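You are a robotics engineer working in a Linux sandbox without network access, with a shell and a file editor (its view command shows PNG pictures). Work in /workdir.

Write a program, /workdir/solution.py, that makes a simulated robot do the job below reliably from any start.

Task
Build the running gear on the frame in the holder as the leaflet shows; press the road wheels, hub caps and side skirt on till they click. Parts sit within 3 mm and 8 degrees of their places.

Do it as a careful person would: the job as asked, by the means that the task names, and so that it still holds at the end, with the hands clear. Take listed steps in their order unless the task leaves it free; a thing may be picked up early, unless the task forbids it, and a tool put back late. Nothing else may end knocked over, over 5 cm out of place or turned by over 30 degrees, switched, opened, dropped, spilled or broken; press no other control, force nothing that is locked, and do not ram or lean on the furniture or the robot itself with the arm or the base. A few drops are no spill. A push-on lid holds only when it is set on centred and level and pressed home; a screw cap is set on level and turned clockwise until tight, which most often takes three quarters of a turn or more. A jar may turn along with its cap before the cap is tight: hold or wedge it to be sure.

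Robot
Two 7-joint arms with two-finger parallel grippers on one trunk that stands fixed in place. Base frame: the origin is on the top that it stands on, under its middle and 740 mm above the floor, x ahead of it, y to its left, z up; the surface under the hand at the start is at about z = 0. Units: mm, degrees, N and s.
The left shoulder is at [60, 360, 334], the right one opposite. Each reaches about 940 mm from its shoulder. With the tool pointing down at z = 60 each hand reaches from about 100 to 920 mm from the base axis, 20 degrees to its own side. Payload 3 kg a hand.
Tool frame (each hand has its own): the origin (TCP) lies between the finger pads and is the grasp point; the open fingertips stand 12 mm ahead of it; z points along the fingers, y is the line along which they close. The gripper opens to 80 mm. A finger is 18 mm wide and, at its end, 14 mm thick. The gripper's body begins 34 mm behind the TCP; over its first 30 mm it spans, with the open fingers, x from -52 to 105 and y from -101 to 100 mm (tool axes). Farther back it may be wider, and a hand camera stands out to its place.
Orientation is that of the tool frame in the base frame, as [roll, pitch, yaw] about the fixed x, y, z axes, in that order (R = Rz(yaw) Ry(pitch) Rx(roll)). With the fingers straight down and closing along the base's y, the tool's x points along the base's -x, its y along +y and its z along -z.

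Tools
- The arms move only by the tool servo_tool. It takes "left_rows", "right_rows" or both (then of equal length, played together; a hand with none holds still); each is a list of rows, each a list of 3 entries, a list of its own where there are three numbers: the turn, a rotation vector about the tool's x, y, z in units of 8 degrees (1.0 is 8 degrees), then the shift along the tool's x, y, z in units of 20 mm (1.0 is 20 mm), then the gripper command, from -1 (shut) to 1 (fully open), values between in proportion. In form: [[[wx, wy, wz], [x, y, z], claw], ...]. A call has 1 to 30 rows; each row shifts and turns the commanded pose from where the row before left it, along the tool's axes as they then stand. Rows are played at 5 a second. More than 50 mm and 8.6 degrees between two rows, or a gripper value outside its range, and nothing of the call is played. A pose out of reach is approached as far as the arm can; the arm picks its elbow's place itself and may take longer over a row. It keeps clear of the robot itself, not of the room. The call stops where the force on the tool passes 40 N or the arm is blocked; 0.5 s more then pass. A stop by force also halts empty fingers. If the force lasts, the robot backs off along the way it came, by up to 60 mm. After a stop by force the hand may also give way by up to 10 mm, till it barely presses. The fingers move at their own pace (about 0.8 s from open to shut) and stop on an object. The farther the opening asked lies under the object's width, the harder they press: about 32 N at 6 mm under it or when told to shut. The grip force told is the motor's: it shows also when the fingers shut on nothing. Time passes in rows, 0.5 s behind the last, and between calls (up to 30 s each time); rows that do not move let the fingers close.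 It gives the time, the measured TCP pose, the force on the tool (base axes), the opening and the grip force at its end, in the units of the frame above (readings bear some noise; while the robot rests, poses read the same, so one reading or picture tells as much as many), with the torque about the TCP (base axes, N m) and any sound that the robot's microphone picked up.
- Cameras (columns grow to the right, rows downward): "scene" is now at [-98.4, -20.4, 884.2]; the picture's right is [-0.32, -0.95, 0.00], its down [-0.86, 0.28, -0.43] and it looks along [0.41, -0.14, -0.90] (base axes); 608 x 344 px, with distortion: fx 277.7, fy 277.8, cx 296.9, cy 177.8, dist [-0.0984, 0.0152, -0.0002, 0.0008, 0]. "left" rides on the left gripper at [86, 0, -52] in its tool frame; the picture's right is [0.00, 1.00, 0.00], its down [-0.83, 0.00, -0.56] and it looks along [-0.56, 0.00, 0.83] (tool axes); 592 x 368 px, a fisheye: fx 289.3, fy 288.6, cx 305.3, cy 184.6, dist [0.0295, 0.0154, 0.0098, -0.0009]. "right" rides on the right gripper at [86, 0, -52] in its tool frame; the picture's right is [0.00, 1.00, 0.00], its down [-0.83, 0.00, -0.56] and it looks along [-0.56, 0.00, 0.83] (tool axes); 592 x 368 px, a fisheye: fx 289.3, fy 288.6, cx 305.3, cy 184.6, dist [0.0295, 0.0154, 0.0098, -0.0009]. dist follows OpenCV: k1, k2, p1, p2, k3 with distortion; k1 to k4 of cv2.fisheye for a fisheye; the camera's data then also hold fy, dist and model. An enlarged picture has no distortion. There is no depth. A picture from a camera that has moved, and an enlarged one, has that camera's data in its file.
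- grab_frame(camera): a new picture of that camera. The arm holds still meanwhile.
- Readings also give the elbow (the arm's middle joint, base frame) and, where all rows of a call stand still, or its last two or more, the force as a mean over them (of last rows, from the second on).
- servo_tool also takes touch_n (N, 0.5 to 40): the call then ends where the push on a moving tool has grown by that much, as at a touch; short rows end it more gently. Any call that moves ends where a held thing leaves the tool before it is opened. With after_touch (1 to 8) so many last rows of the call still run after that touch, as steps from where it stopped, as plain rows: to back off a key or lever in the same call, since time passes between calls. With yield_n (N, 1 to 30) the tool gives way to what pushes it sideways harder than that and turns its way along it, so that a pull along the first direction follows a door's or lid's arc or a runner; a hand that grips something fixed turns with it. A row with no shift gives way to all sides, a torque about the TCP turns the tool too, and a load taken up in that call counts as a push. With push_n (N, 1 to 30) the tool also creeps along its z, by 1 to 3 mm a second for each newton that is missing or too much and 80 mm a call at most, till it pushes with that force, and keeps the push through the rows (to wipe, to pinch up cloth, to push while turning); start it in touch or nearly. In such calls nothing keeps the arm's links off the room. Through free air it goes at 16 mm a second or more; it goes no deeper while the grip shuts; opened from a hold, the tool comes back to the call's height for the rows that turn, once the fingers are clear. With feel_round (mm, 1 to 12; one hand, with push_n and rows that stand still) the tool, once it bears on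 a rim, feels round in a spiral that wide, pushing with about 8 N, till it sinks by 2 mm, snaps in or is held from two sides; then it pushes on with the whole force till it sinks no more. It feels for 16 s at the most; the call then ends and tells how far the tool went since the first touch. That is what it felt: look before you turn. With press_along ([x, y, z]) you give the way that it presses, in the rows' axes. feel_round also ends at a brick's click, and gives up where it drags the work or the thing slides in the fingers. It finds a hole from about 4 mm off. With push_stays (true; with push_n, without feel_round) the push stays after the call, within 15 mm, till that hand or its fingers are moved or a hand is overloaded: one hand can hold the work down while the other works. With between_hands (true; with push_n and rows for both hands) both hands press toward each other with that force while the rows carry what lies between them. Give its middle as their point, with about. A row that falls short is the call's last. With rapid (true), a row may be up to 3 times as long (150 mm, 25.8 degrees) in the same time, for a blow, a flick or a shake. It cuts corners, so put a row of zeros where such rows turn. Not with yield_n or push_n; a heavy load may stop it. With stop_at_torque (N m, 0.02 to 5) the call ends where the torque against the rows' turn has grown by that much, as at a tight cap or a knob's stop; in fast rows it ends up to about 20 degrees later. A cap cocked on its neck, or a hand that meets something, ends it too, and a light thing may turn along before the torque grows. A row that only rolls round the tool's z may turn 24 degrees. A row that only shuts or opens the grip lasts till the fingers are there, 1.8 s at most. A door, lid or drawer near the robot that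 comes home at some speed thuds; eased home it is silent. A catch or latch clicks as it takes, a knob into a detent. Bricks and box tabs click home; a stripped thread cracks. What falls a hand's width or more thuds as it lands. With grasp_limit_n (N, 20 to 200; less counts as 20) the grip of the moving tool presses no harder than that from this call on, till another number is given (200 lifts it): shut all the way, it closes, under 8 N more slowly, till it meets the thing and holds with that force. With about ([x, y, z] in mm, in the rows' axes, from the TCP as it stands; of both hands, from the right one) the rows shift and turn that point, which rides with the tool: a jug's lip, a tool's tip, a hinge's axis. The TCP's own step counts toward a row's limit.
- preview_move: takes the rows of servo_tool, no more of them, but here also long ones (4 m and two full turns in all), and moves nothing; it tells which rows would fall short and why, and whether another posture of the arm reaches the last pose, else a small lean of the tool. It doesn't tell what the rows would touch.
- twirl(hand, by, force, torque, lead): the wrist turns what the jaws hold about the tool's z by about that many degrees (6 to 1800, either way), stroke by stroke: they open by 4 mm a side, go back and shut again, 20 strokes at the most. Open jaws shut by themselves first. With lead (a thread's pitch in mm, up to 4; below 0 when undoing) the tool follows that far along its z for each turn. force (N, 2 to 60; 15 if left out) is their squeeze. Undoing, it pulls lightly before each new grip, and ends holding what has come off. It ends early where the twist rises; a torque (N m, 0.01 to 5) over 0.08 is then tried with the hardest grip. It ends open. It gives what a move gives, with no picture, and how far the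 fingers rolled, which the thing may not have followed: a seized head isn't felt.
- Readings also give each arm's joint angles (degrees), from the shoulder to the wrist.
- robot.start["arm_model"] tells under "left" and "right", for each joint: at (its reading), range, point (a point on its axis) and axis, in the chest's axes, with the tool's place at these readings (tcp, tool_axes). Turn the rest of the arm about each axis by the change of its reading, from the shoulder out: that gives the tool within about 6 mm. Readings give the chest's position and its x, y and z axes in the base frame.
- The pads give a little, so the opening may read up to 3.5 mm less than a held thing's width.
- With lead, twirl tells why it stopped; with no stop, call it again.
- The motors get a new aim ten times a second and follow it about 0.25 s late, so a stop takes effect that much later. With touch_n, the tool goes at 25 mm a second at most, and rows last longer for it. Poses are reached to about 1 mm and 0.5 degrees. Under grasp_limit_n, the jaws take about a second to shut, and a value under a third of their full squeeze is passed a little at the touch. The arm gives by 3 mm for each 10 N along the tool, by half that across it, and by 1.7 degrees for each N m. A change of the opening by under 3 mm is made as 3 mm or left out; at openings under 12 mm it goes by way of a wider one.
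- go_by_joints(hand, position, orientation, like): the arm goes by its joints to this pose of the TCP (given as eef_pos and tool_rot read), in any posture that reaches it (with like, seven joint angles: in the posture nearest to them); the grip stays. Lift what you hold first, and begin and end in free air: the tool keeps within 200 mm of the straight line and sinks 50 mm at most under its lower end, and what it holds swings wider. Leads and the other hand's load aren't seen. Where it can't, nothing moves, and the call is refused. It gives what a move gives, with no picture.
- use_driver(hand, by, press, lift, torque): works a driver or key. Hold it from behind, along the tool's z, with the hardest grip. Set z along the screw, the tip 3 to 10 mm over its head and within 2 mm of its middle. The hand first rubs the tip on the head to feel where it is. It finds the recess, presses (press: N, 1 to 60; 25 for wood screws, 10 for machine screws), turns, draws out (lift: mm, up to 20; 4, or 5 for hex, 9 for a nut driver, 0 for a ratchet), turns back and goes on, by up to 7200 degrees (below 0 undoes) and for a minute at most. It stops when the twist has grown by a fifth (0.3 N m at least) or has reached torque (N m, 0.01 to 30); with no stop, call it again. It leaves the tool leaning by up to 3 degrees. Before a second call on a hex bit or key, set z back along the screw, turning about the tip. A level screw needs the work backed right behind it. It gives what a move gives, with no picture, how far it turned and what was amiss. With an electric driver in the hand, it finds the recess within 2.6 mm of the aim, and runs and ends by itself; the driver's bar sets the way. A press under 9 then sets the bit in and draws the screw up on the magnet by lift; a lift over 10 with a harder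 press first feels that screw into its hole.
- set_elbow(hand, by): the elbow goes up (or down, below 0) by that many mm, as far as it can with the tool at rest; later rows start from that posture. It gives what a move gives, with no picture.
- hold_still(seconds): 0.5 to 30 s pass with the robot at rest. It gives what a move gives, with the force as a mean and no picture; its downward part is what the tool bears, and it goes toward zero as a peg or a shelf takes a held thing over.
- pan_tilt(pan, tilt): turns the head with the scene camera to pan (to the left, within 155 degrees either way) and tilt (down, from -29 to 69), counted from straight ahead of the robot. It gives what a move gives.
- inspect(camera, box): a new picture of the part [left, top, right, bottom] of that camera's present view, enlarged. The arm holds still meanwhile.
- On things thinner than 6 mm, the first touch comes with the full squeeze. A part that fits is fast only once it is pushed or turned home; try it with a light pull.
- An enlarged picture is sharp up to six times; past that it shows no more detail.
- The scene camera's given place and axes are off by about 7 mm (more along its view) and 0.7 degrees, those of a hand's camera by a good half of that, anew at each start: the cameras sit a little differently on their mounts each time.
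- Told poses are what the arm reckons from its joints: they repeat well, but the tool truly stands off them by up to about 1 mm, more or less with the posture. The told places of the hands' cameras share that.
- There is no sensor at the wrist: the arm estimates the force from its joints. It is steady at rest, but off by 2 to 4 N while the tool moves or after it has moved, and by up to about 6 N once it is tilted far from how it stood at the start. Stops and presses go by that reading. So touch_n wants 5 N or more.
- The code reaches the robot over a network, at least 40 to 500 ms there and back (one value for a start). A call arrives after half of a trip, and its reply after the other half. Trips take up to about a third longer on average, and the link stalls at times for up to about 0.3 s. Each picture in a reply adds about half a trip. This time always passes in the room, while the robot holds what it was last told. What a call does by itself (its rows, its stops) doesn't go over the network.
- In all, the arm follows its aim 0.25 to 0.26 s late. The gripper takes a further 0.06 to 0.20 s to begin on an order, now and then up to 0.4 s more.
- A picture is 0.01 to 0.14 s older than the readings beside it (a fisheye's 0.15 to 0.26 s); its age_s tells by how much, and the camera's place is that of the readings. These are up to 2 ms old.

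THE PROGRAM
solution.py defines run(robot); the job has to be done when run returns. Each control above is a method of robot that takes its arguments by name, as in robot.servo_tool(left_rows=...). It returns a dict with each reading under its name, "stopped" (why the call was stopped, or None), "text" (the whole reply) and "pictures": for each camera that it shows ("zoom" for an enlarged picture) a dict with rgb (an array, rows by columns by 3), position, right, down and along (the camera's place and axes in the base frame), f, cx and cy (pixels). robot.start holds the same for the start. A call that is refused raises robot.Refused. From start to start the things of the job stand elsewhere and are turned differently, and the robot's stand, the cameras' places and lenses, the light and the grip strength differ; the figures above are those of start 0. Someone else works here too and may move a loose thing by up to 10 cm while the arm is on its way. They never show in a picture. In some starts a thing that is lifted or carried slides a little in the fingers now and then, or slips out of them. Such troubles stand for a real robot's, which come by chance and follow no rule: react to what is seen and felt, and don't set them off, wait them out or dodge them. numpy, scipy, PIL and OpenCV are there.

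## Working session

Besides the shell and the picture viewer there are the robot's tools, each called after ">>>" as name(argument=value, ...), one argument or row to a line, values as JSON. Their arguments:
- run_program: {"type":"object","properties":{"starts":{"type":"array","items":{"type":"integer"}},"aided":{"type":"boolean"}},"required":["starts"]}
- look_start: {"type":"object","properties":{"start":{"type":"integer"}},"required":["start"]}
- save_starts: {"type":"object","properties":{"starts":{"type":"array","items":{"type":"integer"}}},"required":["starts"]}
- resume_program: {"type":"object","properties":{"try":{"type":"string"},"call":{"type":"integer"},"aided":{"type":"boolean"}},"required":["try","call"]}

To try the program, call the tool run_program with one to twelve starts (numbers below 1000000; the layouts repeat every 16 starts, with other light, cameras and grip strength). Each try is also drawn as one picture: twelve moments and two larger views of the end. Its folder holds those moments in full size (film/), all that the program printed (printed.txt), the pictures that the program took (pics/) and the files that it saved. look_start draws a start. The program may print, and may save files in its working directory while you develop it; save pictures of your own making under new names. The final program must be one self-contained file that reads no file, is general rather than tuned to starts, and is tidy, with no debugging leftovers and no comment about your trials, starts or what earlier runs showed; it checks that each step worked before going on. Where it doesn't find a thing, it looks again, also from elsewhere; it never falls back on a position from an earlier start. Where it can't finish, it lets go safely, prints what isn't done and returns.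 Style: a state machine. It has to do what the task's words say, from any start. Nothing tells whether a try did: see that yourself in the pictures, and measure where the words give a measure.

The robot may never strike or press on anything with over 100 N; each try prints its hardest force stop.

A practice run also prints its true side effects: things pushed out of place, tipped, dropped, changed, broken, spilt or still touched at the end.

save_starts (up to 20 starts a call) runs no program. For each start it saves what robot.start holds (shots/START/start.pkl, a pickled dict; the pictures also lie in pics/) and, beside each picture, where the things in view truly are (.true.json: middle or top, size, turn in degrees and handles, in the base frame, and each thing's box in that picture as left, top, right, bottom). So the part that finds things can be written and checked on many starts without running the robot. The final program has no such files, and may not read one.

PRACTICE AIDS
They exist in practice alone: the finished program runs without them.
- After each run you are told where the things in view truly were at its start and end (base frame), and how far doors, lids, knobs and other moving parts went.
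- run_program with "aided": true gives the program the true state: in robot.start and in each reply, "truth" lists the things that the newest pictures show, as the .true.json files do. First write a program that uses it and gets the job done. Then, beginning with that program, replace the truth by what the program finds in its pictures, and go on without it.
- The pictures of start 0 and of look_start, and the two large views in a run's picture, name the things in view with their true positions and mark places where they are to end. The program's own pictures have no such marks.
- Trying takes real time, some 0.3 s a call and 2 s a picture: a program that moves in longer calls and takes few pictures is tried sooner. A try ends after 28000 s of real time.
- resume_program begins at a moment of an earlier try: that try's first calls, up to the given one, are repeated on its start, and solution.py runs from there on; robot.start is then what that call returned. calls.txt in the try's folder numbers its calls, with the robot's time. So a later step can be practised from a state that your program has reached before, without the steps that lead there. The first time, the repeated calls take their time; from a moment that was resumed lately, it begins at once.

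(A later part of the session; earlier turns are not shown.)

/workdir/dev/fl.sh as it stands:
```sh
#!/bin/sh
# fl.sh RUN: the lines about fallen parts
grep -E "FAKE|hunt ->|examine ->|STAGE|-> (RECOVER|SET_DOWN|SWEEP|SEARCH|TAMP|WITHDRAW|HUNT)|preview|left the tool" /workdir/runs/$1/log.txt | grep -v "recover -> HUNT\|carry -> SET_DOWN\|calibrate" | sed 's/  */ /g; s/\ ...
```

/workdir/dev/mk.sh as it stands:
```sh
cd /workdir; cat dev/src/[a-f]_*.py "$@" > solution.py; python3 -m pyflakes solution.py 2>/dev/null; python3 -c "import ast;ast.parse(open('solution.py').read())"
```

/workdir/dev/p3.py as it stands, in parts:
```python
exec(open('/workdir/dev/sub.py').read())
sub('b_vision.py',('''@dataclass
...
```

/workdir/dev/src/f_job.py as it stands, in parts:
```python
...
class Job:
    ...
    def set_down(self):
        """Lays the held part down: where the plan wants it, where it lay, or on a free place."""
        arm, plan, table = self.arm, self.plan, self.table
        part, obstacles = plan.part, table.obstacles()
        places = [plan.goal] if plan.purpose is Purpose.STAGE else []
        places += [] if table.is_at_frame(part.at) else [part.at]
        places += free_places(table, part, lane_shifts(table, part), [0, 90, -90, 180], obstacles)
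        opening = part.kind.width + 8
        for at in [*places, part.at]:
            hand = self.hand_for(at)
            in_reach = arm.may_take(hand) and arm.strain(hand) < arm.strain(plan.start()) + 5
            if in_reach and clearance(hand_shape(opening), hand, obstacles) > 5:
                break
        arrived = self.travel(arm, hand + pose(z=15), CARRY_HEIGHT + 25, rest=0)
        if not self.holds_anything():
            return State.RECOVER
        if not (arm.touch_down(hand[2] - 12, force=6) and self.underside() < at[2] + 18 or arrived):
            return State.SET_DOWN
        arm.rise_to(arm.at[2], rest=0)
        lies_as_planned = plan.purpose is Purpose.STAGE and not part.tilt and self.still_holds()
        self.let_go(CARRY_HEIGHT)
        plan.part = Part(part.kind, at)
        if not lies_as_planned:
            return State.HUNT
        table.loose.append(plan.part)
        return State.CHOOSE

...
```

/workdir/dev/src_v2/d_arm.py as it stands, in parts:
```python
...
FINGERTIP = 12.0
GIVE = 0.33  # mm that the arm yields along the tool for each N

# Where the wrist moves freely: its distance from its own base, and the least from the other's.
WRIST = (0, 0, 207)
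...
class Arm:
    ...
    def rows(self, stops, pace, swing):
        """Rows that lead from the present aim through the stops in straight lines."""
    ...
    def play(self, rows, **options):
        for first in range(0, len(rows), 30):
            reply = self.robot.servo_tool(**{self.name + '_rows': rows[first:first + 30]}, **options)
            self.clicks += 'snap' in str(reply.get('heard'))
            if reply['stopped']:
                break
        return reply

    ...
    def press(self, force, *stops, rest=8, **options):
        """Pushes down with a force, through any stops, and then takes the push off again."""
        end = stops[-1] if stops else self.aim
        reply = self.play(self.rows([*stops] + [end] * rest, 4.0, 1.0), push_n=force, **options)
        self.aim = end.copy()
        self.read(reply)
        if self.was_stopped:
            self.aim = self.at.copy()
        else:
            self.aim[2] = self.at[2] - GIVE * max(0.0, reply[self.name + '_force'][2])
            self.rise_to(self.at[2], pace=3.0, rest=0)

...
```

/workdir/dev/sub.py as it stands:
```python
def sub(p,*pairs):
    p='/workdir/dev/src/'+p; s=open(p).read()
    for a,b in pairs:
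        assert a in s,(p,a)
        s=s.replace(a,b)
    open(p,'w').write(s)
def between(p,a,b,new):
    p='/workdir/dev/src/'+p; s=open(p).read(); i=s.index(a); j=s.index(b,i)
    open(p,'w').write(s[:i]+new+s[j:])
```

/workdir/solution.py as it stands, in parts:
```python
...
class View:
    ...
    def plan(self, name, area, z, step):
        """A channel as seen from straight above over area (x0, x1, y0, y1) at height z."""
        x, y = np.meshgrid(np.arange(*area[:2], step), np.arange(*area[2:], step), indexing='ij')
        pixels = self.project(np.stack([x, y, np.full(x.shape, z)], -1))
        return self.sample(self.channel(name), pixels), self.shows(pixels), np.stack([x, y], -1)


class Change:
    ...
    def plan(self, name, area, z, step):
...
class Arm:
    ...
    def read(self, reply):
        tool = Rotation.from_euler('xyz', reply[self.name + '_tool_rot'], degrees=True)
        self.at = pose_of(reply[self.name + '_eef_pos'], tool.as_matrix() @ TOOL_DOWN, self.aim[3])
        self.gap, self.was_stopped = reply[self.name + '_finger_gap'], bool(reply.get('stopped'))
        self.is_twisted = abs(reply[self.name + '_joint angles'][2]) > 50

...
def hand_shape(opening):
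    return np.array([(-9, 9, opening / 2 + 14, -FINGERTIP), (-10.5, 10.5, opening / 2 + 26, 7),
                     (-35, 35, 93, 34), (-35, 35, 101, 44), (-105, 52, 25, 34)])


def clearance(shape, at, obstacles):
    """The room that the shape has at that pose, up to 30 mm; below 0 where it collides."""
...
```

```bash
cd /workdir; grep -c "FAKE tumble" runs/036_*/log.txt; sh dev/fl.sh 036_start47 150 | grep -v "FAKE truth" | tail -32; grep -B3 -A2 "passed its limit" runs/036_start55/log.txt | cut -c1-190
```

```text
runs/036_start47/log.txt:6
runs/036_start49/log.txt:2
runs/036_start52/log.txt:6
runs/036_start55/log.txt:2
runs/036_start58/log.txt:3
runs/036_start60/log.txt:2
runs/036_start61/log.txt:2
runs/036_start62/log.txt:2
1970 #788-793 hunt -> EXAMINE [379 363 6 0 ] [379 364 6 -360 ]
1985 #793-800 examine -> CHOOSE idler [383 364 5 0 -0 0 ] tilt 180
1985 #800-801 choose -> APPROACH idler STAGE left part [383 364 5 0 ] start [383 368 21 -90 -20 0 ] open 44 room 7 end [379 358 28 -90 48 0 ] tilt 180
2027 #807-813 set_down -> HUNT at [379 359 75 -90 47 -0.3] gap 36 tw 0
2035 #813-818 hunt -> EXAMINE [378 356 6 0 ] [379 372 19 -360 ]
2050 #818-825 examine -> CHOOSE idler [379 356 11 89 0 0 ] tilt 89
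2050 #825-826 choose -> APPROACH idler STAGE left part [379 356 11 89 ] start [379 356 20 -91 0 0 ] open 44 room 19 end [379 364 21 -90 48 0 ] tilt 89
2091 #832-838 set_down -> HUNT at [379 356 74 -90 0 -0.1] gap 36 tw 0
2097 #838-843 hunt -> EXAMINE [379 356 6 0 ] [379 356 11 89 ]
2112 #843-850 examine -> CHOOSE idler [381 356 11 90 0 0 ] tilt 89
2112 #850-851 choose -> APPROACH idler STAGE left part [381 356 11 90 ] start [381 360 21 -90 -20 -0 ] open 44 room 15 end [379 364 22 -90 48 0 ] tilt
2150 #857-863 set_down -> HUNT at [380 360 74 -90 -19 0.1] gap 36 tw 0
2156 #863-868 hunt -> EXAMINE [379 356 6 0 ] [381 356 11 90 ]
2172 #868-875 examine -> CHOOSE idler [381 356 11 89 0 0 ] tilt 89
2172 #875-876 choose -> APPROACH idler STAGE left part [381 356 11 89.8] start [380 358 21 -60 -12 0 ] open 44 room 8 end [379 364 24 -90 48 0 ] tilt 
2212 #882-888 set_down -> HUNT at [379 365 74 -90 47 0.1] gap 35 tw 0
2220 #888-893 hunt -> EXAMINE [372 358 6 0 ] [379 371 17 -319.1]
2236 #893-900 examine -> CHOOSE idler [376 359 5 0 0 0 ] tilt 0
2276 #920-921 choose -> APPROACH front hub cap STAGE left part [309 435 5 0 ] start [310 439 21 -105 -20 0 ] open 31 room 18 end [354 443 22 -90 -20 0
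2284 #923-924 choose -> GRASP front hub cap STAGE left part [308 436 5 0 ] start [310 440 21 -105 -20 0 ] open 31 room 18 end [354 443 22 -90 -20 0 ] 
 FAKE tumble hub cap from [371 -93 75 -90 0 0 ]
2391 #978-983 hunt -> EXAMINE [353 -81 13 0 ] [232 -335 5 0 ]
2407 #983-990 examine -> CHOOSE hub cap [353 -81 13 0 -0 0 ] tilt 180
2407 #990-990 choose -> SEARCH rear hub cap SEAT left part [232 -335 5 0 ] start [232 -335 20 -150 0 0 ] open 31 room 13 end [380 -99 46 -90 0 0 ] til
2425 #995-995 choose -> SEARCH rear hub cap SEAT left part [232 -335 5 0 ] start [232 -335 20 -150 0 0 ] open 31 room 13 end [380 -99 46 -90 0 0 ] til
2425 #998-998 choose -> SEARCH rear hub cap SEAT left part [232 -335 5 0 ] start [232 -335 20 -150 0 0 ] open 31 room 13 end [380 -99 46 -90 0 0 ] til
2425 #998-1001 search -> HUNT hub [353 -81 13.7] trac[210 14 2 27.7] side[503 10 2 -2.9]
2425 #1001-1004 hunt -> EXAMINE [232 -335 5 0 ]
2486 #1004-1011 examine -> EXAMINE hub cap [353 -81 13 0 -0 0 ] tilt 180
2486 #1011-1011 examine -> SEARCH hub cap [353 -81 13 0 -0 0 ] tilt 180
2497 #1016-1016 choose -> SEARCH rear hub cap SEAT left part [232 -335 5 0 ] start [232 -335 20 -150 0 0 ] open 31 room 13 end [380 -99 46 -90 0 0 ] t
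2497 #1019-1019 choose -> SEARCH rear hub cap SEAT left part [232 -335 5 0 ] start [232 -335 20 -150 0 0 ] open 31 room 13 end [380 -99 46 -90 0 0 ] t
      #459 {'touch_n': 9} pos [400.   23.3  50.1] F [-1.7 -3.3  3.7] gap 33.3 heard None stop stopped in row 7 (right hand): the force on the tool changed by as much as was asked; the comman
 842.4 #458-459 insert -> PRESS at [400.   23.3  50.1  90.   -0.2  -0.7] gap 33.3 tw 0 part-seat [0.7 0.3 2.4]
      #460 {'push_n': 25} pos [399.6  23.3  47.5] F [-7.4 -7.6 23.8] gap 33.3 heard snap stop None
      #461 {} pos [399.2  23.4  47.3] F [-3.  -2.1  1.1] gap 33.3 heard None stop stopped in row 2 (right hand): the force on the tool passed its limit at 40 N (the readings are from after t
 845.8 #459-461 press -> RELEASE at [399.2  23.4  47.3  89.9  -0.1  -1.8] gap 33.3 tw 0 part-seat [ 0.2  0.4 -0.4]
 849.5 #461-464 release -> CHECK at [399.9  23.3  84.8  89.9  -0.1  -1.3] gap 42.2 tw 0
```

```bash
cd /workdir && python3 - <<'E'
exec(open('dev/sub.py').read())
sub('f_job.py',
("""            if in_reach and clearance(hand_shape(opening), hand, obstacles) > 5:
                break
""","""            if in_reach and clearance(hand_shape(opening), hand, obstacles) > (0 if at is plan.goal else 5):
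                break
"""))
E
sh dev/mk.sh && awk 'length > 108 {print FNR": "length}' solution.py; tail -8 solution.py; grep -n "print(\|open(" solution.py
```

```text
                self.set_down()
        for arm in self.arms:
            self.park(arm)
        return State.END


def run(robot):
    Job(robot).run()
610:def shows_print(view, at):
1311:                print(f'The step {state.name} broke off: {fault}')
1319:        print('Not done: ' + ', '.join(undone) if undone else 'The running gear is complete.')
1672:        if seat.kind is SKIRT and not shows_print(view, composed(arm.at, self.held)):
```

>>> run_program(
  starts=[72,73,74,75,76,77,78,79,80,81,82,83],
)

```text
start 72: the program ran to its end; ended at 492 s after 316 calls; force stops 1, the hardest at 40 N; side effects: none; picture: runs/037_start72/film.png
truly, at the start (base frame, mm): smooth idler middle [340.0, 373.0, 14.0], turned -83.0 degrees; toothed sprocket middle [324.0, -377.0, 14.0], turned -101.0 degrees; moulded track middle [233.0, 3.0, 11.0], turned -92.0 degrees; big road wheel middle [229.0, 287.0, 14.0], turned -83.0 degrees; big road wheel middle [309.0, 297.0, 14.0], turned -83.0 degrees; big road wheel middle [388.0, 307.0, 14.0], turned -83.0 degrees; big road wheel middle [221.0, -283.0, 14.0], turned -101.0 degrees; big road wheel middle [299.0, -298.0, 14.0], turned -101.0 degrees; big road wheel middle [378.0, -314.0, 14.0], turned -101.0 degrees; hub cap middle [260.0, 364.0, 11.0], turned -83.0 degrees; hub cap middle [246.0, -361.0, 11.0], turned -101.0 degrees; side skirt middle [478.0, 73.0, 6.0], turned -94.0 degrees; leaflet middle [642.0, -16.0, 133.0], turned -92.0 degrees; blue kitting tray middle [304.0, 333.0, 7.0], turned -83.0 degrees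; red tape gun middle [158.0, 704.0, 29.0], turned 10.0 degrees; track side frame middle [380.0, -10.0, 25.0], turned -90.0 degrees
truly, at the end (base frame, mm): smooth idler middle [381.0, 130.0, 23.0], turned -82.0 degrees; toothed sprocket middle [381.0, -149.0, 23.0], turned -96.0 degrees; moulded track middle [374.0, -9.0, 23.0], turned -90.0 degrees; big road wheel middle [369.0, -110.0, 23.0], turned -128.0 degrees; big road wheel middle [370.0, 90.0, 23.0], turned -96.0 degrees; big road wheel middle [369.0, 10.0, 23.0], turned -81.0 degrees; big road wheel middle [369.0, -70.0, 23.0], turned -72.0 degrees; big road wheel middle [369.0, -30.0, 23.0], turned -102.0 degrees; big road wheel middle [370.0, 50.0, 23.0], turned -102.0 degrees; hub cap middle [382.0, 129.0, 37.0], turned -41.0 degrees; hub cap middle [381.0, -149.0, 37.0], turned -42.0 degrees; side skirt middle [400.0, -10.0, 38.0], turned -90.0 degrees
The running gear is complete.

start 73: the program ran to its end; ended at 620 s after 369 calls; force stops 0; side effects: none; picture: runs/037_start73/film.png
truly, at the start (base frame, mm): smooth idler middle [357.0, 362.0, 14.0], turned -69.0 degrees; toothed sprocket middle [408.0, -406.0, 14.0], turned -92.0 degrees; moulded track middle [230.0, -55.0, 11.0], turned -92.0 degrees; big road wheel middle [271.0, 251.0, 14.0], turned -69.0 degrees; big road wheel middle [346.0, 280.0, 14.0], turned -69.0 degrees; big road wheel middle [420.0, 309.0, 14.0], turned -69.0 degrees; big road wheel middle [291.0, -330.0, 14.0], turned -92.0 degrees; big road wheel middle [371.0, -333.0, 14.0], turned -92.0 degrees; big road wheel middle [451.0, -335.0, 14.0], turned -92.0 degrees; hub cap middle [282.0, 332.0, 11.0], turned -69.0 degrees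; side skirt middle [495.0, 37.0, 6.0], turned 88.0 degrees; leaflet middle [650.0, -41.0, 133.0], turned -90.0 degrees; blue kitting tray middle [332.0, 313.0, 7.0], turned -69.0 degrees; track side frame middle [380.0, -10.0, 25.0], turned -90.0 degrees
truly, at the end (base frame, mm): smooth idler middle [381.0, 129.0, 23.0], turned -69.0 degrees; toothed sprocket middle [381.0, -149.0, 23.0], turned -96.0 degrees; moulded track middle [374.0, -9.0, 23.0], turned -90.0 degrees; big road wheel middle [369.0, -70.0, 23.0], turned -73.0 degrees; big road wheel middle [369.0, 90.0, 23.0], turned -53.0 degrees; big road wheel middle [369.0, 50.0, 23.0], turned -70.0 degrees; big road wheel middle [369.0, -110.0, 23.0], turned -108.0 degrees; big road wheel middle [369.0, 10.0, 23.0], turned -92.0 degrees; big road wheel middle [369.0, -30.0, 23.0], turned -92.0 degrees; hub cap middle [381.0, 129.0, 37.0], turned -72.0 degrees; hub cap middle [381.0, -149.0, 37.0], turned -124.0 degrees; side skirt middle [400.0, -10.0, 38.0], turned -90.0 degrees; blue kitting tray middle [370.0, -369.0, 7.0], turned -92.0 degrees
The running gear is complete.

start 74: the program ran to its end; ended at 703 s after 358 calls; force stops 0; side effects: none; picture: runs/037_start74/film.png
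truly, at the start (base frame, mm): smooth idler middle [437.0, 356.0, 14.0], turned -100.0 degrees; toothed sprocket middle [315.0, -369.0, 14.0], turned -93.0 degrees; moulded track middle [120.0, 72.0, 9.0], turned 85.0 degrees; big road wheel middle [306.0, 307.0, 14.0], turned -100.0 degrees; big road wheel middle [385.0, 292.0, 14.0], turned -100.0 degrees; big road wheel middle [463.0, 278.0, 14.0], turned -100.0 degrees; big road wheel middle [199.0, -290.0, 14.0], turned -93.0 degrees; big road wheel middle [279.0, -295.0, 14.0], turned -93.0 degrees; big road wheel middle [359.0, -299.0, 14.0], turned -93.0 degrees; hub cap middle [358.0, 370.0, 11.0], turned -100.0 degrees; side skirt middle [427.0, -96.0, 6.0], turned 104.0 degrees; leaflet middle [597.0, -30.0, 133.0], turned -92.0 degrees; blue kitting tray middle [391.0, 327.0, 7.0], turned -100.0 degrees; track side frame middle [330.0, -10.0, 25.0], turned -90.0 degrees
truly, at the end (base frame, mm): smooth idler middle [331.0, 129.0, 23.0], turned -101.0 degrees; toothed sprocket middle [331.0, -149.0, 23.0], turned -96.0 degrees; moulded track middle [323.0, -10.0, 23.0], turned -90.0 degrees; big road wheel middle [319.0, -70.0, 23.0], turned -102.0 degrees; big road wheel middle [319.0, 50.0, 23.0], turned -101.0 degrees; big road wheel middle [319.0, 90.0, 23.0], turned -86.0 degrees; big road wheel middle [319.0, -110.0, 23.0], turned -63.0 degrees; big road wheel middle [319.0, -30.0, 23.0], turned -93.0 degrees; big road wheel middle [319.0, 10.0, 23.0], turned -93.0 degrees; hub cap middle [331.0, 129.0, 37.0], turned -104.0 degrees; hub cap middle [331.0, -149.0, 37.0], turned -38.0 degrees; side skirt middle [350.0, -10.0, 38.0], turned -90.0 degrees; blue kitting tray middle [391.0, 327.0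, 7.0], turned -100.0 degrees
The running gear is complete.

start 75: the program ran to its end; ended at 562 s after 331 calls; force stops 1, the hardest at 40 N; side effects: none; picture: runs/037_start75/film.png
truly, at the start (base frame, mm): smooth idler middle [395.0, 376.0, 14.0], turned -85.0 degrees; toothed sprocket middle [443.0, -406.0, 14.0], turned -101.0 degrees; moulded track middle [191.0, 50.0, 10.0], turned -88.0 degrees; big road wheel middle [281.0, 294.0, 14.0], turned -85.0 degrees; big road wheel middle [361.0, 301.0, 14.0], turned -85.0 degrees; big road wheel middle [441.0, 307.0, 14.0], turned -85.0 degrees; big road wheel middle [340.0, -311.0, 14.0], turned -101.0 degrees; big road wheel middle [418.0, -327.0, 14.0], turned -101.0 degrees; big road wheel middle [497.0, -343.0, 14.0], turned -101.0 degrees; hub cap middle [315.0, 369.0, 11.0], turned -85.0 degrees; hub cap middle [365.0, -390.0, 11.0], turned -101.0 degrees; side skirt middle [488.0, -75.0, 6.0], turned -93.0 degrees; leaflet middle [639.0, 7.0, 133.0], turned -92.0 degrees; track side frame middle [380.0, -10.0, 25.0], turned -90.0 degrees; blue kitting tray middle [358.0, 336.0, 7.0], turned -85.0 degrees
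truly, at the end (base frame, mm): smooth idler middle [381.0, 129.0, 23.0], turned -85.0 degrees; toothed sprocket middle [382.0, -149.0, 23.0], turned -97.0 degrees; moulded track middle [374.0, -9.0, 23.0], turned -90.0 degrees; big road wheel middle [369.0, -110.0, 23.0], turned -101.0 degrees; big road wheel middle [369.0, 10.0, 23.0], turned -83.0 degrees; big road wheel middle [369.0, 50.0, 23.0], turned -85.0 degrees; big road wheel middle [369.0, -70.0, 23.0], turned -103.0 degrees; big road wheel middle [369.0, 90.0, 23.0], turned -87.0 degrees; big road wheel middle [369.0, -30.0, 23.0], turned -103.0 degrees; hub cap middle [381.0, -149.0, 37.0], turned -84.0 degrees; hub cap middle [381.0, 129.0, 37.0], turned -104.0 degrees; side skirt middle [400.0, -10.0, 38.0], turned -90.0 degrees; blue kitting tray middle [411.0, -363.0, 7.0], turned -101.0 degrees
The running gear is complete.

start 76: the program ran to its end; ended at 613 s after 362 calls; force stops 0; side effects: none; picture: runs/037_start76/film.png
truly, at the start (base frame, mm): smooth idler middle [401.0, 451.0, 14.0], turned -94.0 degrees; toothed sprocket middle [395.0, -309.0, 14.0], turned -105.0 degrees; moulded track middle [266.0, 112.0, 11.0], turned -90.0 degrees; big road wheel middle [276.0, 388.0, 14.0], turned -94.0 degrees; big road wheel middle [356.0, 382.0, 14.0], turned -94.0 degrees; big road wheel middle [435.0, 377.0, 14.0], turned -94.0 degrees; big road wheel middle [297.0, -209.0, 14.0], turned -105.0 degrees; big road wheel middle [375.0, -229.0, 14.0], turned -105.0 degrees; big road wheel middle [452.0, -249.0, 14.0], turned -105.0 degrees; hub cap middle [321.0, 457.0, 11.0], turned -94.0 degrees; side skirt middle [502.0, 18.0, 6.0], turned -85.0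 degrees; leaflet middle [649.0, 82.0, 133.0], turned -89.0 degrees; track side frame middle [380.0, 90.0, 25.0], turned -90.0 degrees; blue kitting tray middle [358.0, 418.0, 7.0], turned -94.0 degrees
truly, at the end (base frame, mm): smooth idler middle [381.0, 229.0, 23.0], turned -120.0 degrees; toothed sprocket middle [382.0, -49.0, 23.0], turned -105.0 degrees; moulded track middle [375.0, 91.0, 23.0], turned -90.0 degrees; big road wheel middle [369.0, -10.0, 23.0], turned -110.0 degrees; big road wheel middle [369.0, 150.0, 23.0], turned -94.0 degrees; big road wheel middle [369.0, 110.0, 23.0], turned -94.0 degrees; big road wheel middle [369.0, 30.0, 23.0], turned -105.0 degrees; big road wheel middle [369.0, 190.0, 23.0], turned -88.0 degrees; big road wheel middle [369.0, 70.0, 23.0], turned -105.0 degrees; hub cap middle [381.0, 229.0, 37.0], turned -100.0 degrees; hub cap middle [381.0, -49.0, 37.0], turned -105.0 degrees; side skirt middle [400.0, 90.0, 38.0], turned -90.0 degrees; blue kitting tray middle [358.0, 418.0, 7.0], turned -94.0 degrees
The running gear is complete.

start 77: the program ran to its end; ended at 520 s after 341 calls; force stops 1, the hardest at 40 N; side effects: none; picture: runs/037_start77/film.png
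truly, at the start (base frame, mm): smooth idler middle [538.0, 411.0, 14.0], turned -97.0 degrees; toothed sprocket middle [335.0, -321.0, 14.0], turned -91.0 degrees; moulded track middle [202.0, -10.0, 10.0], turned 112.0 degrees; big road wheel middle [411.0, 353.0, 14.0], turned -97.0 degrees; big road wheel middle [490.0, 344.0, 14.0], turned -97.0 degrees; big road wheel middle [569.0, 335.0, 14.0], turned -97.0 degrees; big road wheel middle [216.0, -247.0, 14.0], turned -91.0 degrees; big road wheel middle [296.0, -248.0, 14.0], turned -91.0 degrees; big road wheel middle [376.0, -249.0, 14.0], turned -91.0 degrees; hub cap middle [459.0, 420.0, 11.0], turned -97.0 degrees; hub cap middle [255.0, -319.0, 11.0], turned -91.0 degrees; side skirt middle [487.0, 88.0, 6.0], turned 96.0 degrees; leaflet middle [648.0, 40.0, 133.0], turned -90.0 degrees; blue kitting tray middle [494.0, 380.0, 7.0], turned -97.0 degrees; track side frame middle [380.0, 40.0, 25.0], turned -90.0 degrees
truly, at the end (base frame, mm): smooth idler middle [381.0, 179.0, 23.0], turned -99.0 degrees; toothed sprocket middle [381.0, -98.0, 23.0], turned -95.0 degrees; moulded track middle [374.0, 39.0, 23.0], turned -90.0 degrees; big road wheel middle [369.0, 100.0, 23.0], turned -99.0 degrees; big road wheel middle [369.0, 140.0, 23.0], turned -83.0 degrees; big road wheel middle [369.0, 20.0, 23.0], turned -98.0 degrees; big road wheel middle [369.0, -60.0, 23.0], turned -92.0 degrees; big road wheel middle [369.0, -20.0, 23.0], turned -91.0 degrees; big road wheel middle [369.0, 60.0, 23.0], turned -91.0 degrees; hub cap middle [381.0, 179.0, 37.0], turned -101.0 degrees; hub cap middle [381.0, -99.0, 37.0], turned -61.0 degrees; side skirt middle [400.0, 40.0, 38.0], turned -90.0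 degrees
The running gear is complete.

start 78: the program ran to its end; ended at 618 s after 344 calls; force stops 0; side effects: none; picture: runs/037_start78/film.png
truly, at the start (base frame, mm): smooth idler middle [372.0, 355.0, 14.0], turned -97.0 degrees; toothed sprocket middle [325.0, -342.0, 14.0], turned -83.0 degrees; moulded track middle [202.0, 44.0, 10.0], turned -63.0 degrees; big road wheel middle [245.0, 298.0, 14.0], turned -97.0 degrees; big road wheel middle [324.0, 288.0, 14.0], turned -97.0 degrees; big road wheel middle [404.0, 279.0, 14.0], turned -97.0 degrees; big road wheel middle [198.0, -285.0, 14.0], turned -83.0 degrees; big road wheel middle [277.0, -275.0, 14.0], turned -83.0 degrees; big road wheel middle [356.0, -266.0, 14.0], turned -83.0 degrees; hub cap middle [293.0, 365.0, 11.0], turned -97.0 degrees; side skirt middle [481.0, 11.0, 6.0], turned -98.0 degrees; leaflet middle [647.0, 53.0, 133.0], turned -91.0 degrees; blue kitting tray middle [328.0, 324.0, 7.0], turned -97.0 degrees; track side frame middle [380.0, -10.0, 25.0], turned -90.0 degrees; red tape gun middle [158.0, 704.0, 29.0], turned 10.0 degrees
truly, at the end (base frame, mm): smooth idler middle [381.0, 129.0, 23.0], turned -97.0 degrees; toothed sprocket middle [381.0, -149.0, 23.0], turned -76.0 degrees; moulded track middle [374.0, -9.0, 23.0], turned -90.0 degrees; big road wheel middle [369.0, -70.0, 23.0], turned -128.0 degrees; big road wheel middle [369.0, 90.0, 23.0], turned -101.0 degrees; big road wheel middle [369.0, 50.0, 23.0], turned -97.0 degrees; big road wheel middle [369.0, -110.0, 23.0], turned -67.0 degrees; big road wheel middle [369.0, -30.0, 23.0], turned -76.0 degrees; big road wheel middle [369.0, 10.0, 23.0], turned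 -82.0 degrees; hub cap middle [381.0, 129.0, 37.0], turned -103.0 degrees; hub cap middle [381.0, -149.0, 37.0], turned -20.0 degrees; side skirt middle [400.0, -10.0, 38.0], turned -90.0 degrees
The running gear is complete.

start 79: the program ran to its end; ended at 716 s after 376 calls; force stops 1, the hardest at 40 N; side effects: none; picture: runs/037_start79/film.png
truly, at the start (base frame, mm): smooth idler middle [388.0, 439.0, 14.0], turned -88.0 degrees; toothed sprocket middle [313.0, -337.0, 14.0], turned -92.0 degrees; moulded track middle [211.0, 15.0, 10.0], turned -63.0 degrees; big road wheel middle [271.0, 362.0, 14.0], turned -88.0 degrees; big road wheel middle [351.0, 365.0, 14.0], turned -88.0 degrees; big road wheel middle [431.0, 369.0, 14.0], turned -88.0 degrees; big road wheel middle [195.0, -261.0, 14.0], turned -92.0 degrees; big road wheel middle [275.0, -264.0, 14.0], turned -92.0 degrees; big road wheel middle [355.0, -266.0, 14.0], turned -92.0 degrees; hub cap middle [308.0, 435.0, 11.0], turned -88.0 degrees; side skirt middle [503.0, 11.0, 6.0], turned -93.0 degrees; leaflet middle [645.0, 36.0, 133.0], turned -91.0 degrees; blue kitting tray middle [349.0, 401.0, 7.0], turned -88.0 degrees; track side frame middle [380.0, 40.0, 25.0], turned -90.0 degrees; red tape gun middle [158.0, 754.0, 29.0], turned 10.0 degrees
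truly, at the end (base frame, mm): smooth idler middle [380.0, 179.0, 23.0], turned -88.0 degrees; toothed sprocket middle [380.0, -99.0, 23.0], turned -96.0 degrees; moulded track middle [373.0, 40.0, 23.0], turned -90.0 degrees; big road wheel middle [369.0, -60.0, 23.0], turned -138.0 degrees; big road wheel middle [369.0, 140.0, 23.0], turned -71.0 degrees; big road wheel middle [369.0, 100.0, 23.0], turned -88.0 degrees; big road wheel middle [369.0, -20.0, 23.0], turned -76.0 degrees; big road wheel middle [369.0, 20.0, 23.0], turned -92.0 degrees; big road wheel middle [369.0, 60.0, 23.0], turned -92.0 degrees; hub cap middle [381.0, 179.0, 37.0], turned -74.0 degrees; hub cap middle [381.0, -99.0, 37.0], turned -46.0 degrees; side skirt middle [400.0, 40.0, 38.0], turned -90.0 degrees; blue kitting tray middle [349.0, 401.0, 7.0], turned -88.0 degrees
The running gear is complete.

start 80: the program ran to its end; ended at 618 s after 341 calls; force stops 0; side effects: none; picture: runs/037_start80/film.png
truly, at the start (base frame, mm): smooth idler middle [336.0, 248.0, 14.0], turned -92.0 degrees; toothed sprocket middle [428.0, -461.0, 14.0], turned -76.0 degrees; moulded track middle [244.0, -63.0, 11.0], turned 88.0 degrees; big road wheel middle [213.0, 180.0, 14.0], turned -92.0 degrees; big road wheel middle [293.0, 177.0, 14.0], turned -92.0 degrees; big road wheel middle [373.0, 175.0, 14.0], turned -92.0 degrees; big road wheel middle [294.0, -419.0, 14.0], turned -76.0 degrees; big road wheel middle [372.0, -400.0, 14.0], turned -76.0 degrees; big road wheel middle [450.0, -381.0, 14.0], turned -76.0 degrees; hub cap middle [350.0, -480.0, 11.0], turned -76.0 degrees; side skirt middle [487.0, -78.0, 6.0], turned -83.0 degrees; leaflet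 middle [643.0, -85.0, 133.0], turned -89.0 degrees; track side frame middle [380.0, -110.0, 25.0], turned -90.0 degrees; blue kitting tray middle [294.0, 213.0, 7.0], turned -92.0 degrees
truly, at the end (base frame, mm): smooth idler middle [382.0, 29.0, 23.0], turned -91.0 degrees; toothed sprocket middle [382.0, -249.0, 23.0], turned -79.0 degrees; moulded track middle [374.0, -110.0, 23.0], turned -90.0 degrees; big road wheel middle [369.0, -170.0, 23.0], turned -92.0 degrees; big road wheel middle [369.0, -50.0, 23.0], turned -92.0 degrees; big road wheel middle [369.0, -90.0, 23.0], turned -92.0 degrees; big road wheel middle [369.0, -210.0, 23.0], turned -138.0 degrees; big road wheel middle [369.0, -10.0, 23.0], turned -60.0 degrees; big road wheel middle [369.0, -130.0, 23.0], turned -76.0 degrees; hub cap middle [381.0, -249.0, 37.0], turned -92.0 degrees; hub cap middle [381.0, 29.0, 37.0], turned -76.0 degrees; side skirt middle [400.0, -110.0, 38.0], turned -90.0 degrees; blue kitting tray middle [381.0, -435.0, 7.0], turned -76.0 degrees
The running gear is complete.

start 81: the program ran to its end; ended at 631 s after 355 calls; force stops 0; side effects: none; picture: runs/037_start81/film.png
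truly, at the start (base frame, mm): smooth idler middle [423.0, 333.0, 14.0], turned -86.0 degrees; toothed sprocket middle [464.0, -362.0, 14.0], turned -85.0 degrees; moulded track middle [184.0, 42.0, 9.0], turned 93.0 degrees; big road wheel middle [308.0, 254.0, 14.0], turned -86.0 degrees; big road wheel middle [388.0, 259.0, 14.0], turned -86.0 degrees; big road wheel middle [467.0, 264.0, 14.0], turned -86.0 degrees; big road wheel middle [338.0, -301.0, 14.0], turned -85.0 degrees; big road wheel middle [417.0, -294.0, 14.0], turned -85.0 degrees; big road wheel middle [497.0, -287.0, 14.0], turned -85.0 degrees; hub cap middle [343.0, 328.0, 11.0], turned -86.0 degrees; hub cap middle [384.0, -369.0, 11.0], turned -85.0 degrees; side skirt middle [501.0, 15.0, 6.0], turned 98.0 degrees; leaflet middle [650.0, 10.0, 133.0], turned -91.0 degrees; blue kitting tray middle [385.0, 295.0, 7.0], turned -86.0 degrees; track side frame middle [380.0, -10.0, 25.0], turned -90.0 degrees
truly, at the end (base frame, mm): smooth idler middle [381.0, 129.0, 23.0], turned -89.0 degrees; toothed sprocket middle [381.0, -148.0, 23.0], turned -79.0 degrees; moulded track middle [374.0, -11.0, 23.0], turned -90.0 degrees; big road wheel middle [369.0, -70.0, 23.0], turned -87.0 degrees; big road wheel middle [369.0, 10.0, 23.0], turned -86.0 degrees; big road wheel middle [369.0, 50.0, 23.0], turned -86.0 degrees; big road wheel middle [369.0, -110.0, 23.0], turned -101.0 degrees; big road wheel middle [369.0, 90.0, 23.0], turned -68.0 degrees; big road wheel middle [369.0, -30.0, 23.0], turned -85.0 degrees; hub cap middle [381.0, 129.0, 37.0], turned -82.0 degrees; hub cap middle [381.0, -149.0, 37.0], turned -78.0 degrees; side skirt middle [400.0, -10.0, 38.0], turned -90.0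 degrees; blue kitting tray middle [421.0, -330.0, 7.0], turned -85.0 degrees
The running gear is complete.

start 82: the program ran to its end; ended at 597 s after 334 calls; force stops 0; side effects: none; picture: runs/037_start82/film.png
truly, at the start (base frame, mm): smooth idler middle [398.0, 272.0, 14.0], turned -112.0 degrees; toothed sprocket middle [515.0, -436.0, 14.0], turned -87.0 degrees; moulded track middle [132.0, -104.0, 9.0], turned -97.0 degrees; big road wheel middle [259.0, 250.0, 14.0], turned -112.0 degrees; big road wheel middle [334.0, 221.0, 14.0], turned -112.0 degrees; big road wheel middle [408.0, 191.0, 14.0], turned -112.0 degrees; big road wheel middle [391.0, -370.0, 14.0], turned -87.0 degrees; big road wheel middle [471.0, -366.0, 14.0], turned -87.0 degrees; big road wheel middle [551.0, -362.0, 14.0], turned -87.0 degrees; hub cap middle [323.0, 302.0, 11.0], turned -112.0 degrees; hub cap middle [435.0, -440.0, 11.0], turned -87.0 degrees; side skirt middle [465.0, -63.0, 6.0], turned -82.0 degrees; leaflet middle [648.0, -59.0, 133.0], turned -92.0 degrees; track side frame middle [380.0, -60.0, 25.0], turned -90.0 degrees; blue kitting tray middle [347.0, 254.0, 7.0], turned -112.0 degrees; blue kitting tray middle [473.0, -402.0, 7.0], turned -87.0 degrees
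truly, at the end (base frame, mm): smooth idler middle [381.0, 79.0, 23.0], turned -111.0 degrees; toothed sprocket middle [381.0, -198.0, 23.0], turned -79.0 degrees; moulded track middle [374.0, -61.0, 23.0], turned -90.0 degrees; big road wheel middle [369.0, -160.0, 23.0], turned -126.0 degrees; big road wheel middle [369.0, -40.0, 23.0], turned -112.0 degrees; big road wheel middle [369.0, 0.0, 23.0], turned -111.0 degrees; big road wheel middle [369.0, 40.0, 23.0], turned -71.0 degrees; big road wheel middle [369.0, -80.0, 23.0], turned -87.0 degrees; big road wheel middle [369.0, -120.0, 23.0], turned -86.0 degrees; hub cap middle [381.0, -199.0, 37.0], turned -104.0 degrees; hub cap middle [381.0, 79.0, 37.0], turned -87.0 degrees; side skirt middle [400.0, -60.0, 38.0], turned -90.0 degrees
The running gear is complete.

start 83: the program ran to its end; ended at 543 s after 331 calls; force stops 0; side effects: none; picture: runs/037_start83/film.png
truly, at the start (base frame, mm): smooth idler middle [466.0, 369.0, 14.0], turned -82.0 degrees; toothed sprocket middle [420.0, -396.0, 14.0], turned -86.0 degrees; moulded track middle [130.0, -7.0, 9.0], turned -81.0 degrees; big road wheel middle [357.0, 282.0, 14.0], turned -82.0 degrees; big road wheel middle [436.0, 293.0, 14.0], turned -82.0 degrees; big road wheel middle [515.0, 303.0, 14.0], turned -82.0 degrees; big road wheel middle [295.0, -332.0, 14.0], turned -86.0 degrees; big road wheel middle [375.0, -327.0, 14.0], turned -86.0 degrees; big road wheel middle [455.0, -322.0, 14.0], turned -86.0 degrees; hub cap middle [387.0, 359.0, 11.0], turned -82.0 degrees; hub cap middle [340.0, -401.0, 11.0], turned -86.0 degrees; side skirt middle [284.0, 13.0, 6.0], turned -84.0 degrees; leaflet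 middle [644.0, -17.0, 133.0], turned -89.0 degrees; track side frame middle [380.0, -10.0, 25.0], turned -90.0 degrees; blue kitting tray middle [431.0, 328.0, 7.0], turned -82.0 degrees
truly, at the end (base frame, mm): smooth idler middle [381.0, 129.0, 23.0], turned -82.0 degrees; toothed sprocket middle [381.0, -149.0, 23.0], turned -76.0 degrees; moulded track middle [374.0, -9.0, 23.0], turned -90.0 degrees; big road wheel middle [369.0, 10.0, 23.0], turned -82.0 degrees; big road wheel middle [369.0, 50.0, 23.0], turned -82.0 degrees; big road wheel middle [369.0, 90.0, 23.0], turned -65.0 degrees; big road wheel middle [369.0, -110.0, 23.0], turned -102.0 degrees; big road wheel middle [369.0, -30.0, 23.0], turned -86.0 degrees; big road wheel middle [369.0, -70.0, 23.0], turned -86.0 degrees; hub cap middle [381.0, 129.0, 37.0], turned -78.0 degrees; hub cap middle [381.0, -149.0, 37.0], turned -105.0 degrees; side skirt middle [400.0, -10.0, 38.0], turned -90.0 degrees; blue kitting tray middle [378.0, -363.0, 7.0], turned -86.0 degrees
The running gear is complete.
```

```bash
cd /workdir; cp solution.py dev/solution_v3.py; rm -rf dev/src_v3; cp -r dev/src dev/src_v3; ls runs/037_start72; head -3 runs/037_start72/calls.txt | cut -c1-200; for s in 72 75 77 79; do grep -n -i "limit\|40 N" runs/037_start$s/calls.txt | cut -c1-200; done; for f in runs/0[23]*/log.txt; do grep -B1 "passed its limit" $f | sed 's/  */ /g' | cut -c1-135 | sed "s|^|$(basename $(dirname $f)) |"; done | tail -40
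```

```text
calls.txt
film
film.png
pics
printed.txt
solution.py
1 1.2 s servo_tool
2 3.5 s go_by_joints
3 4.2 s servo_tool
025_start48  #337 {} pos [ 399.1 -124.6 47.3] F [ 0.6 1. -0.3] gap 33.2 heard None stop stopped in row 2 (right hand): the force on the tool passed
025_start52  #324 {'push_n': 25} pos [399.2 3.8 47.7] F [-3.6 9.7 20.9] gap 33.0 heard snap stop None
025_start52  #325 {} pos [399.1 3.6 47.8] F [0.2 0.1 0.3] gap 33.0 heard None stop stopped in row 2 (left hand): the force on the tool passed its l
025_start57  #158 {'push_n': 25} pos [368.6 -70. 33.8] F [-2.2 8.9 25.5] gap 30.2 heard snap stop None
025_start57  #159 {} pos [368.7 -70.1 33.8] F [ 0.5 0.2 -0.6] gap 30.2 heard None stop stopped in row 2 (left hand): the force on the tool passed i
025_start59  #45 {'push_n': 25} pos [368.5 10.1 27.8] F [-6.3 3. 24. ] gap 31.0 heard snap stop None
025_start59  #46 {} pos [368.7 10.1 27.7] F [ 0. -1. 0.] gap 31.0 heard None stop stopped in row 2 (left hand): the force on the tool passed its li
027_start45  #148 {'touch_n': 9} pos [369.2 -18.4 41.7] F [-0.2 1.3 0.4] gap 31.0 heard None stop stopped in row 3 (left hand): the force on the to
027_start45  #149 {'push_n': 10, 'feel_round': 3} pos [367.6 -17.7 41.6] F [ 0.8 0.6 -0.3] gap 31.0 heard None stop stopped in row 8 (left hand): t
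028_start50  #74 {'push_n': 25} pos [369.3 0.9 30.2] F [-4.3 6.1 24.2] gap 31.0 heard snap stop None
028_start50  #75 {} pos [369.1 0.9 30.1] F [0.2 1.5 0.4] gap 31.0 heard None stop stopped in row 2 (left hand): the force on the tool passed its li
029_start49  #160 {'push_n': 25} pos [369.4 -70.3 28. ] F [-3.1 -2.7 22.5] gap 30.8 heard snap stop None
029_start49  #161 {} pos [369. -70.4 27.9] F [2.7 0.1 0.7] gap 30.8 heard None stop stopped in row 2 (right hand): the force on the tool passed its
031_start48  #575 {'push_n': 25} pos [403.2 -39.3 53.9] F [-6.1 3.9 23.5] gap 0.0 heard None stop None
031_start48  #576 {} pos [403.4 -39.5 54. ] F [ 0.3 -1.6 -0.4] gap 0.0 heard None stop stopped in row 2 (left hand): the force on the tool passed i
031_start55  #324 {'touch_n': 7.0} pos [329.9 42.4 63.7] F [ 0.8 -0.2 1.4] gap 80.0 heard None stop None
031_start55  #326 {'touch_n': 7.0} pos [329.2 43.6 24.4] F [0.4 0.1 0.3] gap 80.0 heard None stop stopped in row 14 (left hand): the force on the t
031_start57  #439 {'push_n': 25} pos [403.9 61.5 54.1] F [-2.1 4.3 24.6] gap 0.0 heard None stop None
031_start57  #440 {} pos [405.4 61.2 54.4] F [ 3.6 -0.5 2.1] gap 0.2 heard None stop stopped in row 2 (left hand): the force on the tool passed its
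031_start57 --
031_start57  #443 {'push_n': 25} pos [403.8 -83.9 54.2] F [-6.3 8.9 26.2] gap 0.2 heard None stop None
031_start57  #444 {} pos [404.1 -83.9 54.3] F [-0.4 1. 2. ] gap 0.2 heard None stop stopped in row 2 (left hand): the force on the tool passed its 
031_start57 --
031_start57  #453 {'push_n': 25} pos [403.8 62.2 54. ] F [-5.5 6.7 24.9] gap 0.0 heard None stop None
031_start57  #454 {} pos [404.1 62. 54.3] F [ 1.6 -0.4 -1.6] gap 0.0 heard None stop stopped in row 2 (left hand): the force on the tool passed its
031_start58  445.0 #279-284 grasp -> CARRY at [124.7 127. 16.6 265.5 -0.2 -0.2] gap 52.5 tw 0 part-seat [-203.7 82.8 -11.8]
031_start58  #285 {} pos [147.5 113.6 81. ] F [ 3.7 -4.8 0.2] gap 74.4 heard None stop stopped in row 14 (right hand): the force on the tool passed
031_start58  #286 {} pos [160.3 104.5 80.5] F [ 6.4 -6.5 0.3] gap 74.4 heard None stop stopped in row 4 (right hand): the force on the tool passed 
033_start48  #96 {'push_n': 25} pos [369.1 -8.9 29.8] F [-2.5 -5.8 22.1] gap 30.6 heard snap stop None
033_start48  #97 {} pos [368.9 -8.9 29.8] F [1.5 0.1 2.4] gap 30.6 heard None stop stopped in row 2 (right hand): the force on the tool passed its 
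033_start49  #125 {'push_n': 25} pos [368.5 -31.5 27.7] F [-5.3 -5.4 25.1] gap 31.0 heard None stop None
033_start49  #126 {} pos [368.5 -31.5 27.7] F [0.9 2.1 0.4] gap 31.0 heard None stop stopped in row 2 (right hand): the force on the tool passed it
033_start58  #120 {'push_n': 25} pos [318.7 -30. 28. ] F [-3.5 4.5 24.8] gap 31.1 heard snap stop None
033_start58  #121 {} pos [318.9 -30.2 28. ] F [-0.6 -0.9 0.2] gap 31.1 heard None stop stopped in row 2 (left hand): the force on the tool passed i
034_start59  99.7 #46-47 insert -> PRESS at [367.6 12. 30.9 -90. -0.1 0. ] gap 31.0 tw 0 part-seat [-0.4 0.1 1.2]
034_start59  #48 {'push_n': 25} pos [368. 11.8 27.6] F [-0.7 0.3 -0.7] gap 31.0 heard snap stop stopped in row 7 (left hand): the force on the tool
035_start64  #187 {'push_n': 25} pos [ 369.4 -209.4 30.2] F [-6.2 -0.9 25. ] gap 31.3 heard snap stop None
035_start64  #188 {} pos [ 369.2 -209.4 30.1] F [ 0.8 0.6 -0.2] gap 31.3 heard None stop stopped in row 2 (right hand): the force on the tool passe
036_start55  #460 {'push_n': 25} pos [399.6 23.3 47.5] F [-7.4 -7.6 23.8] gap 33.3 heard snap stop None
036_start55  #461 {} pos [399.2 23.4 47.3] F [-3. -2.1 1.1] gap 33.3 heard None stop stopped in row 2 (right hand): the force on the tool passed it
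```

```bash
cd /workdir && python3 - <<'E'
exec(open('dev/sub.py').read())
sub('d_arm.py',
("""        self.aim = end.copy()
        self.read(reply)
        if self.was_stopped:
""","""        self.aim = end.copy()
        if force > 3 * LIGHT_PUSH and not reply['stopped']:
            reply = self.play(self.rows([end] * 4, 1.0, 1.0), push_n=LIGHT_PUSH)
        self.read(reply)
        if self.was_stopped:
"""),
("""GIVE = 0.33  # mm that the arm yields along the tool for each N
""","""GIVE = 0.33  # mm that the arm yields along the tool for each N
LIGHT_PUSH = 6  # a hard push is eased to this before it is taken off
"""))
E
sh dev/mk.sh dev/dbg.py
```

```text
(no output)
```

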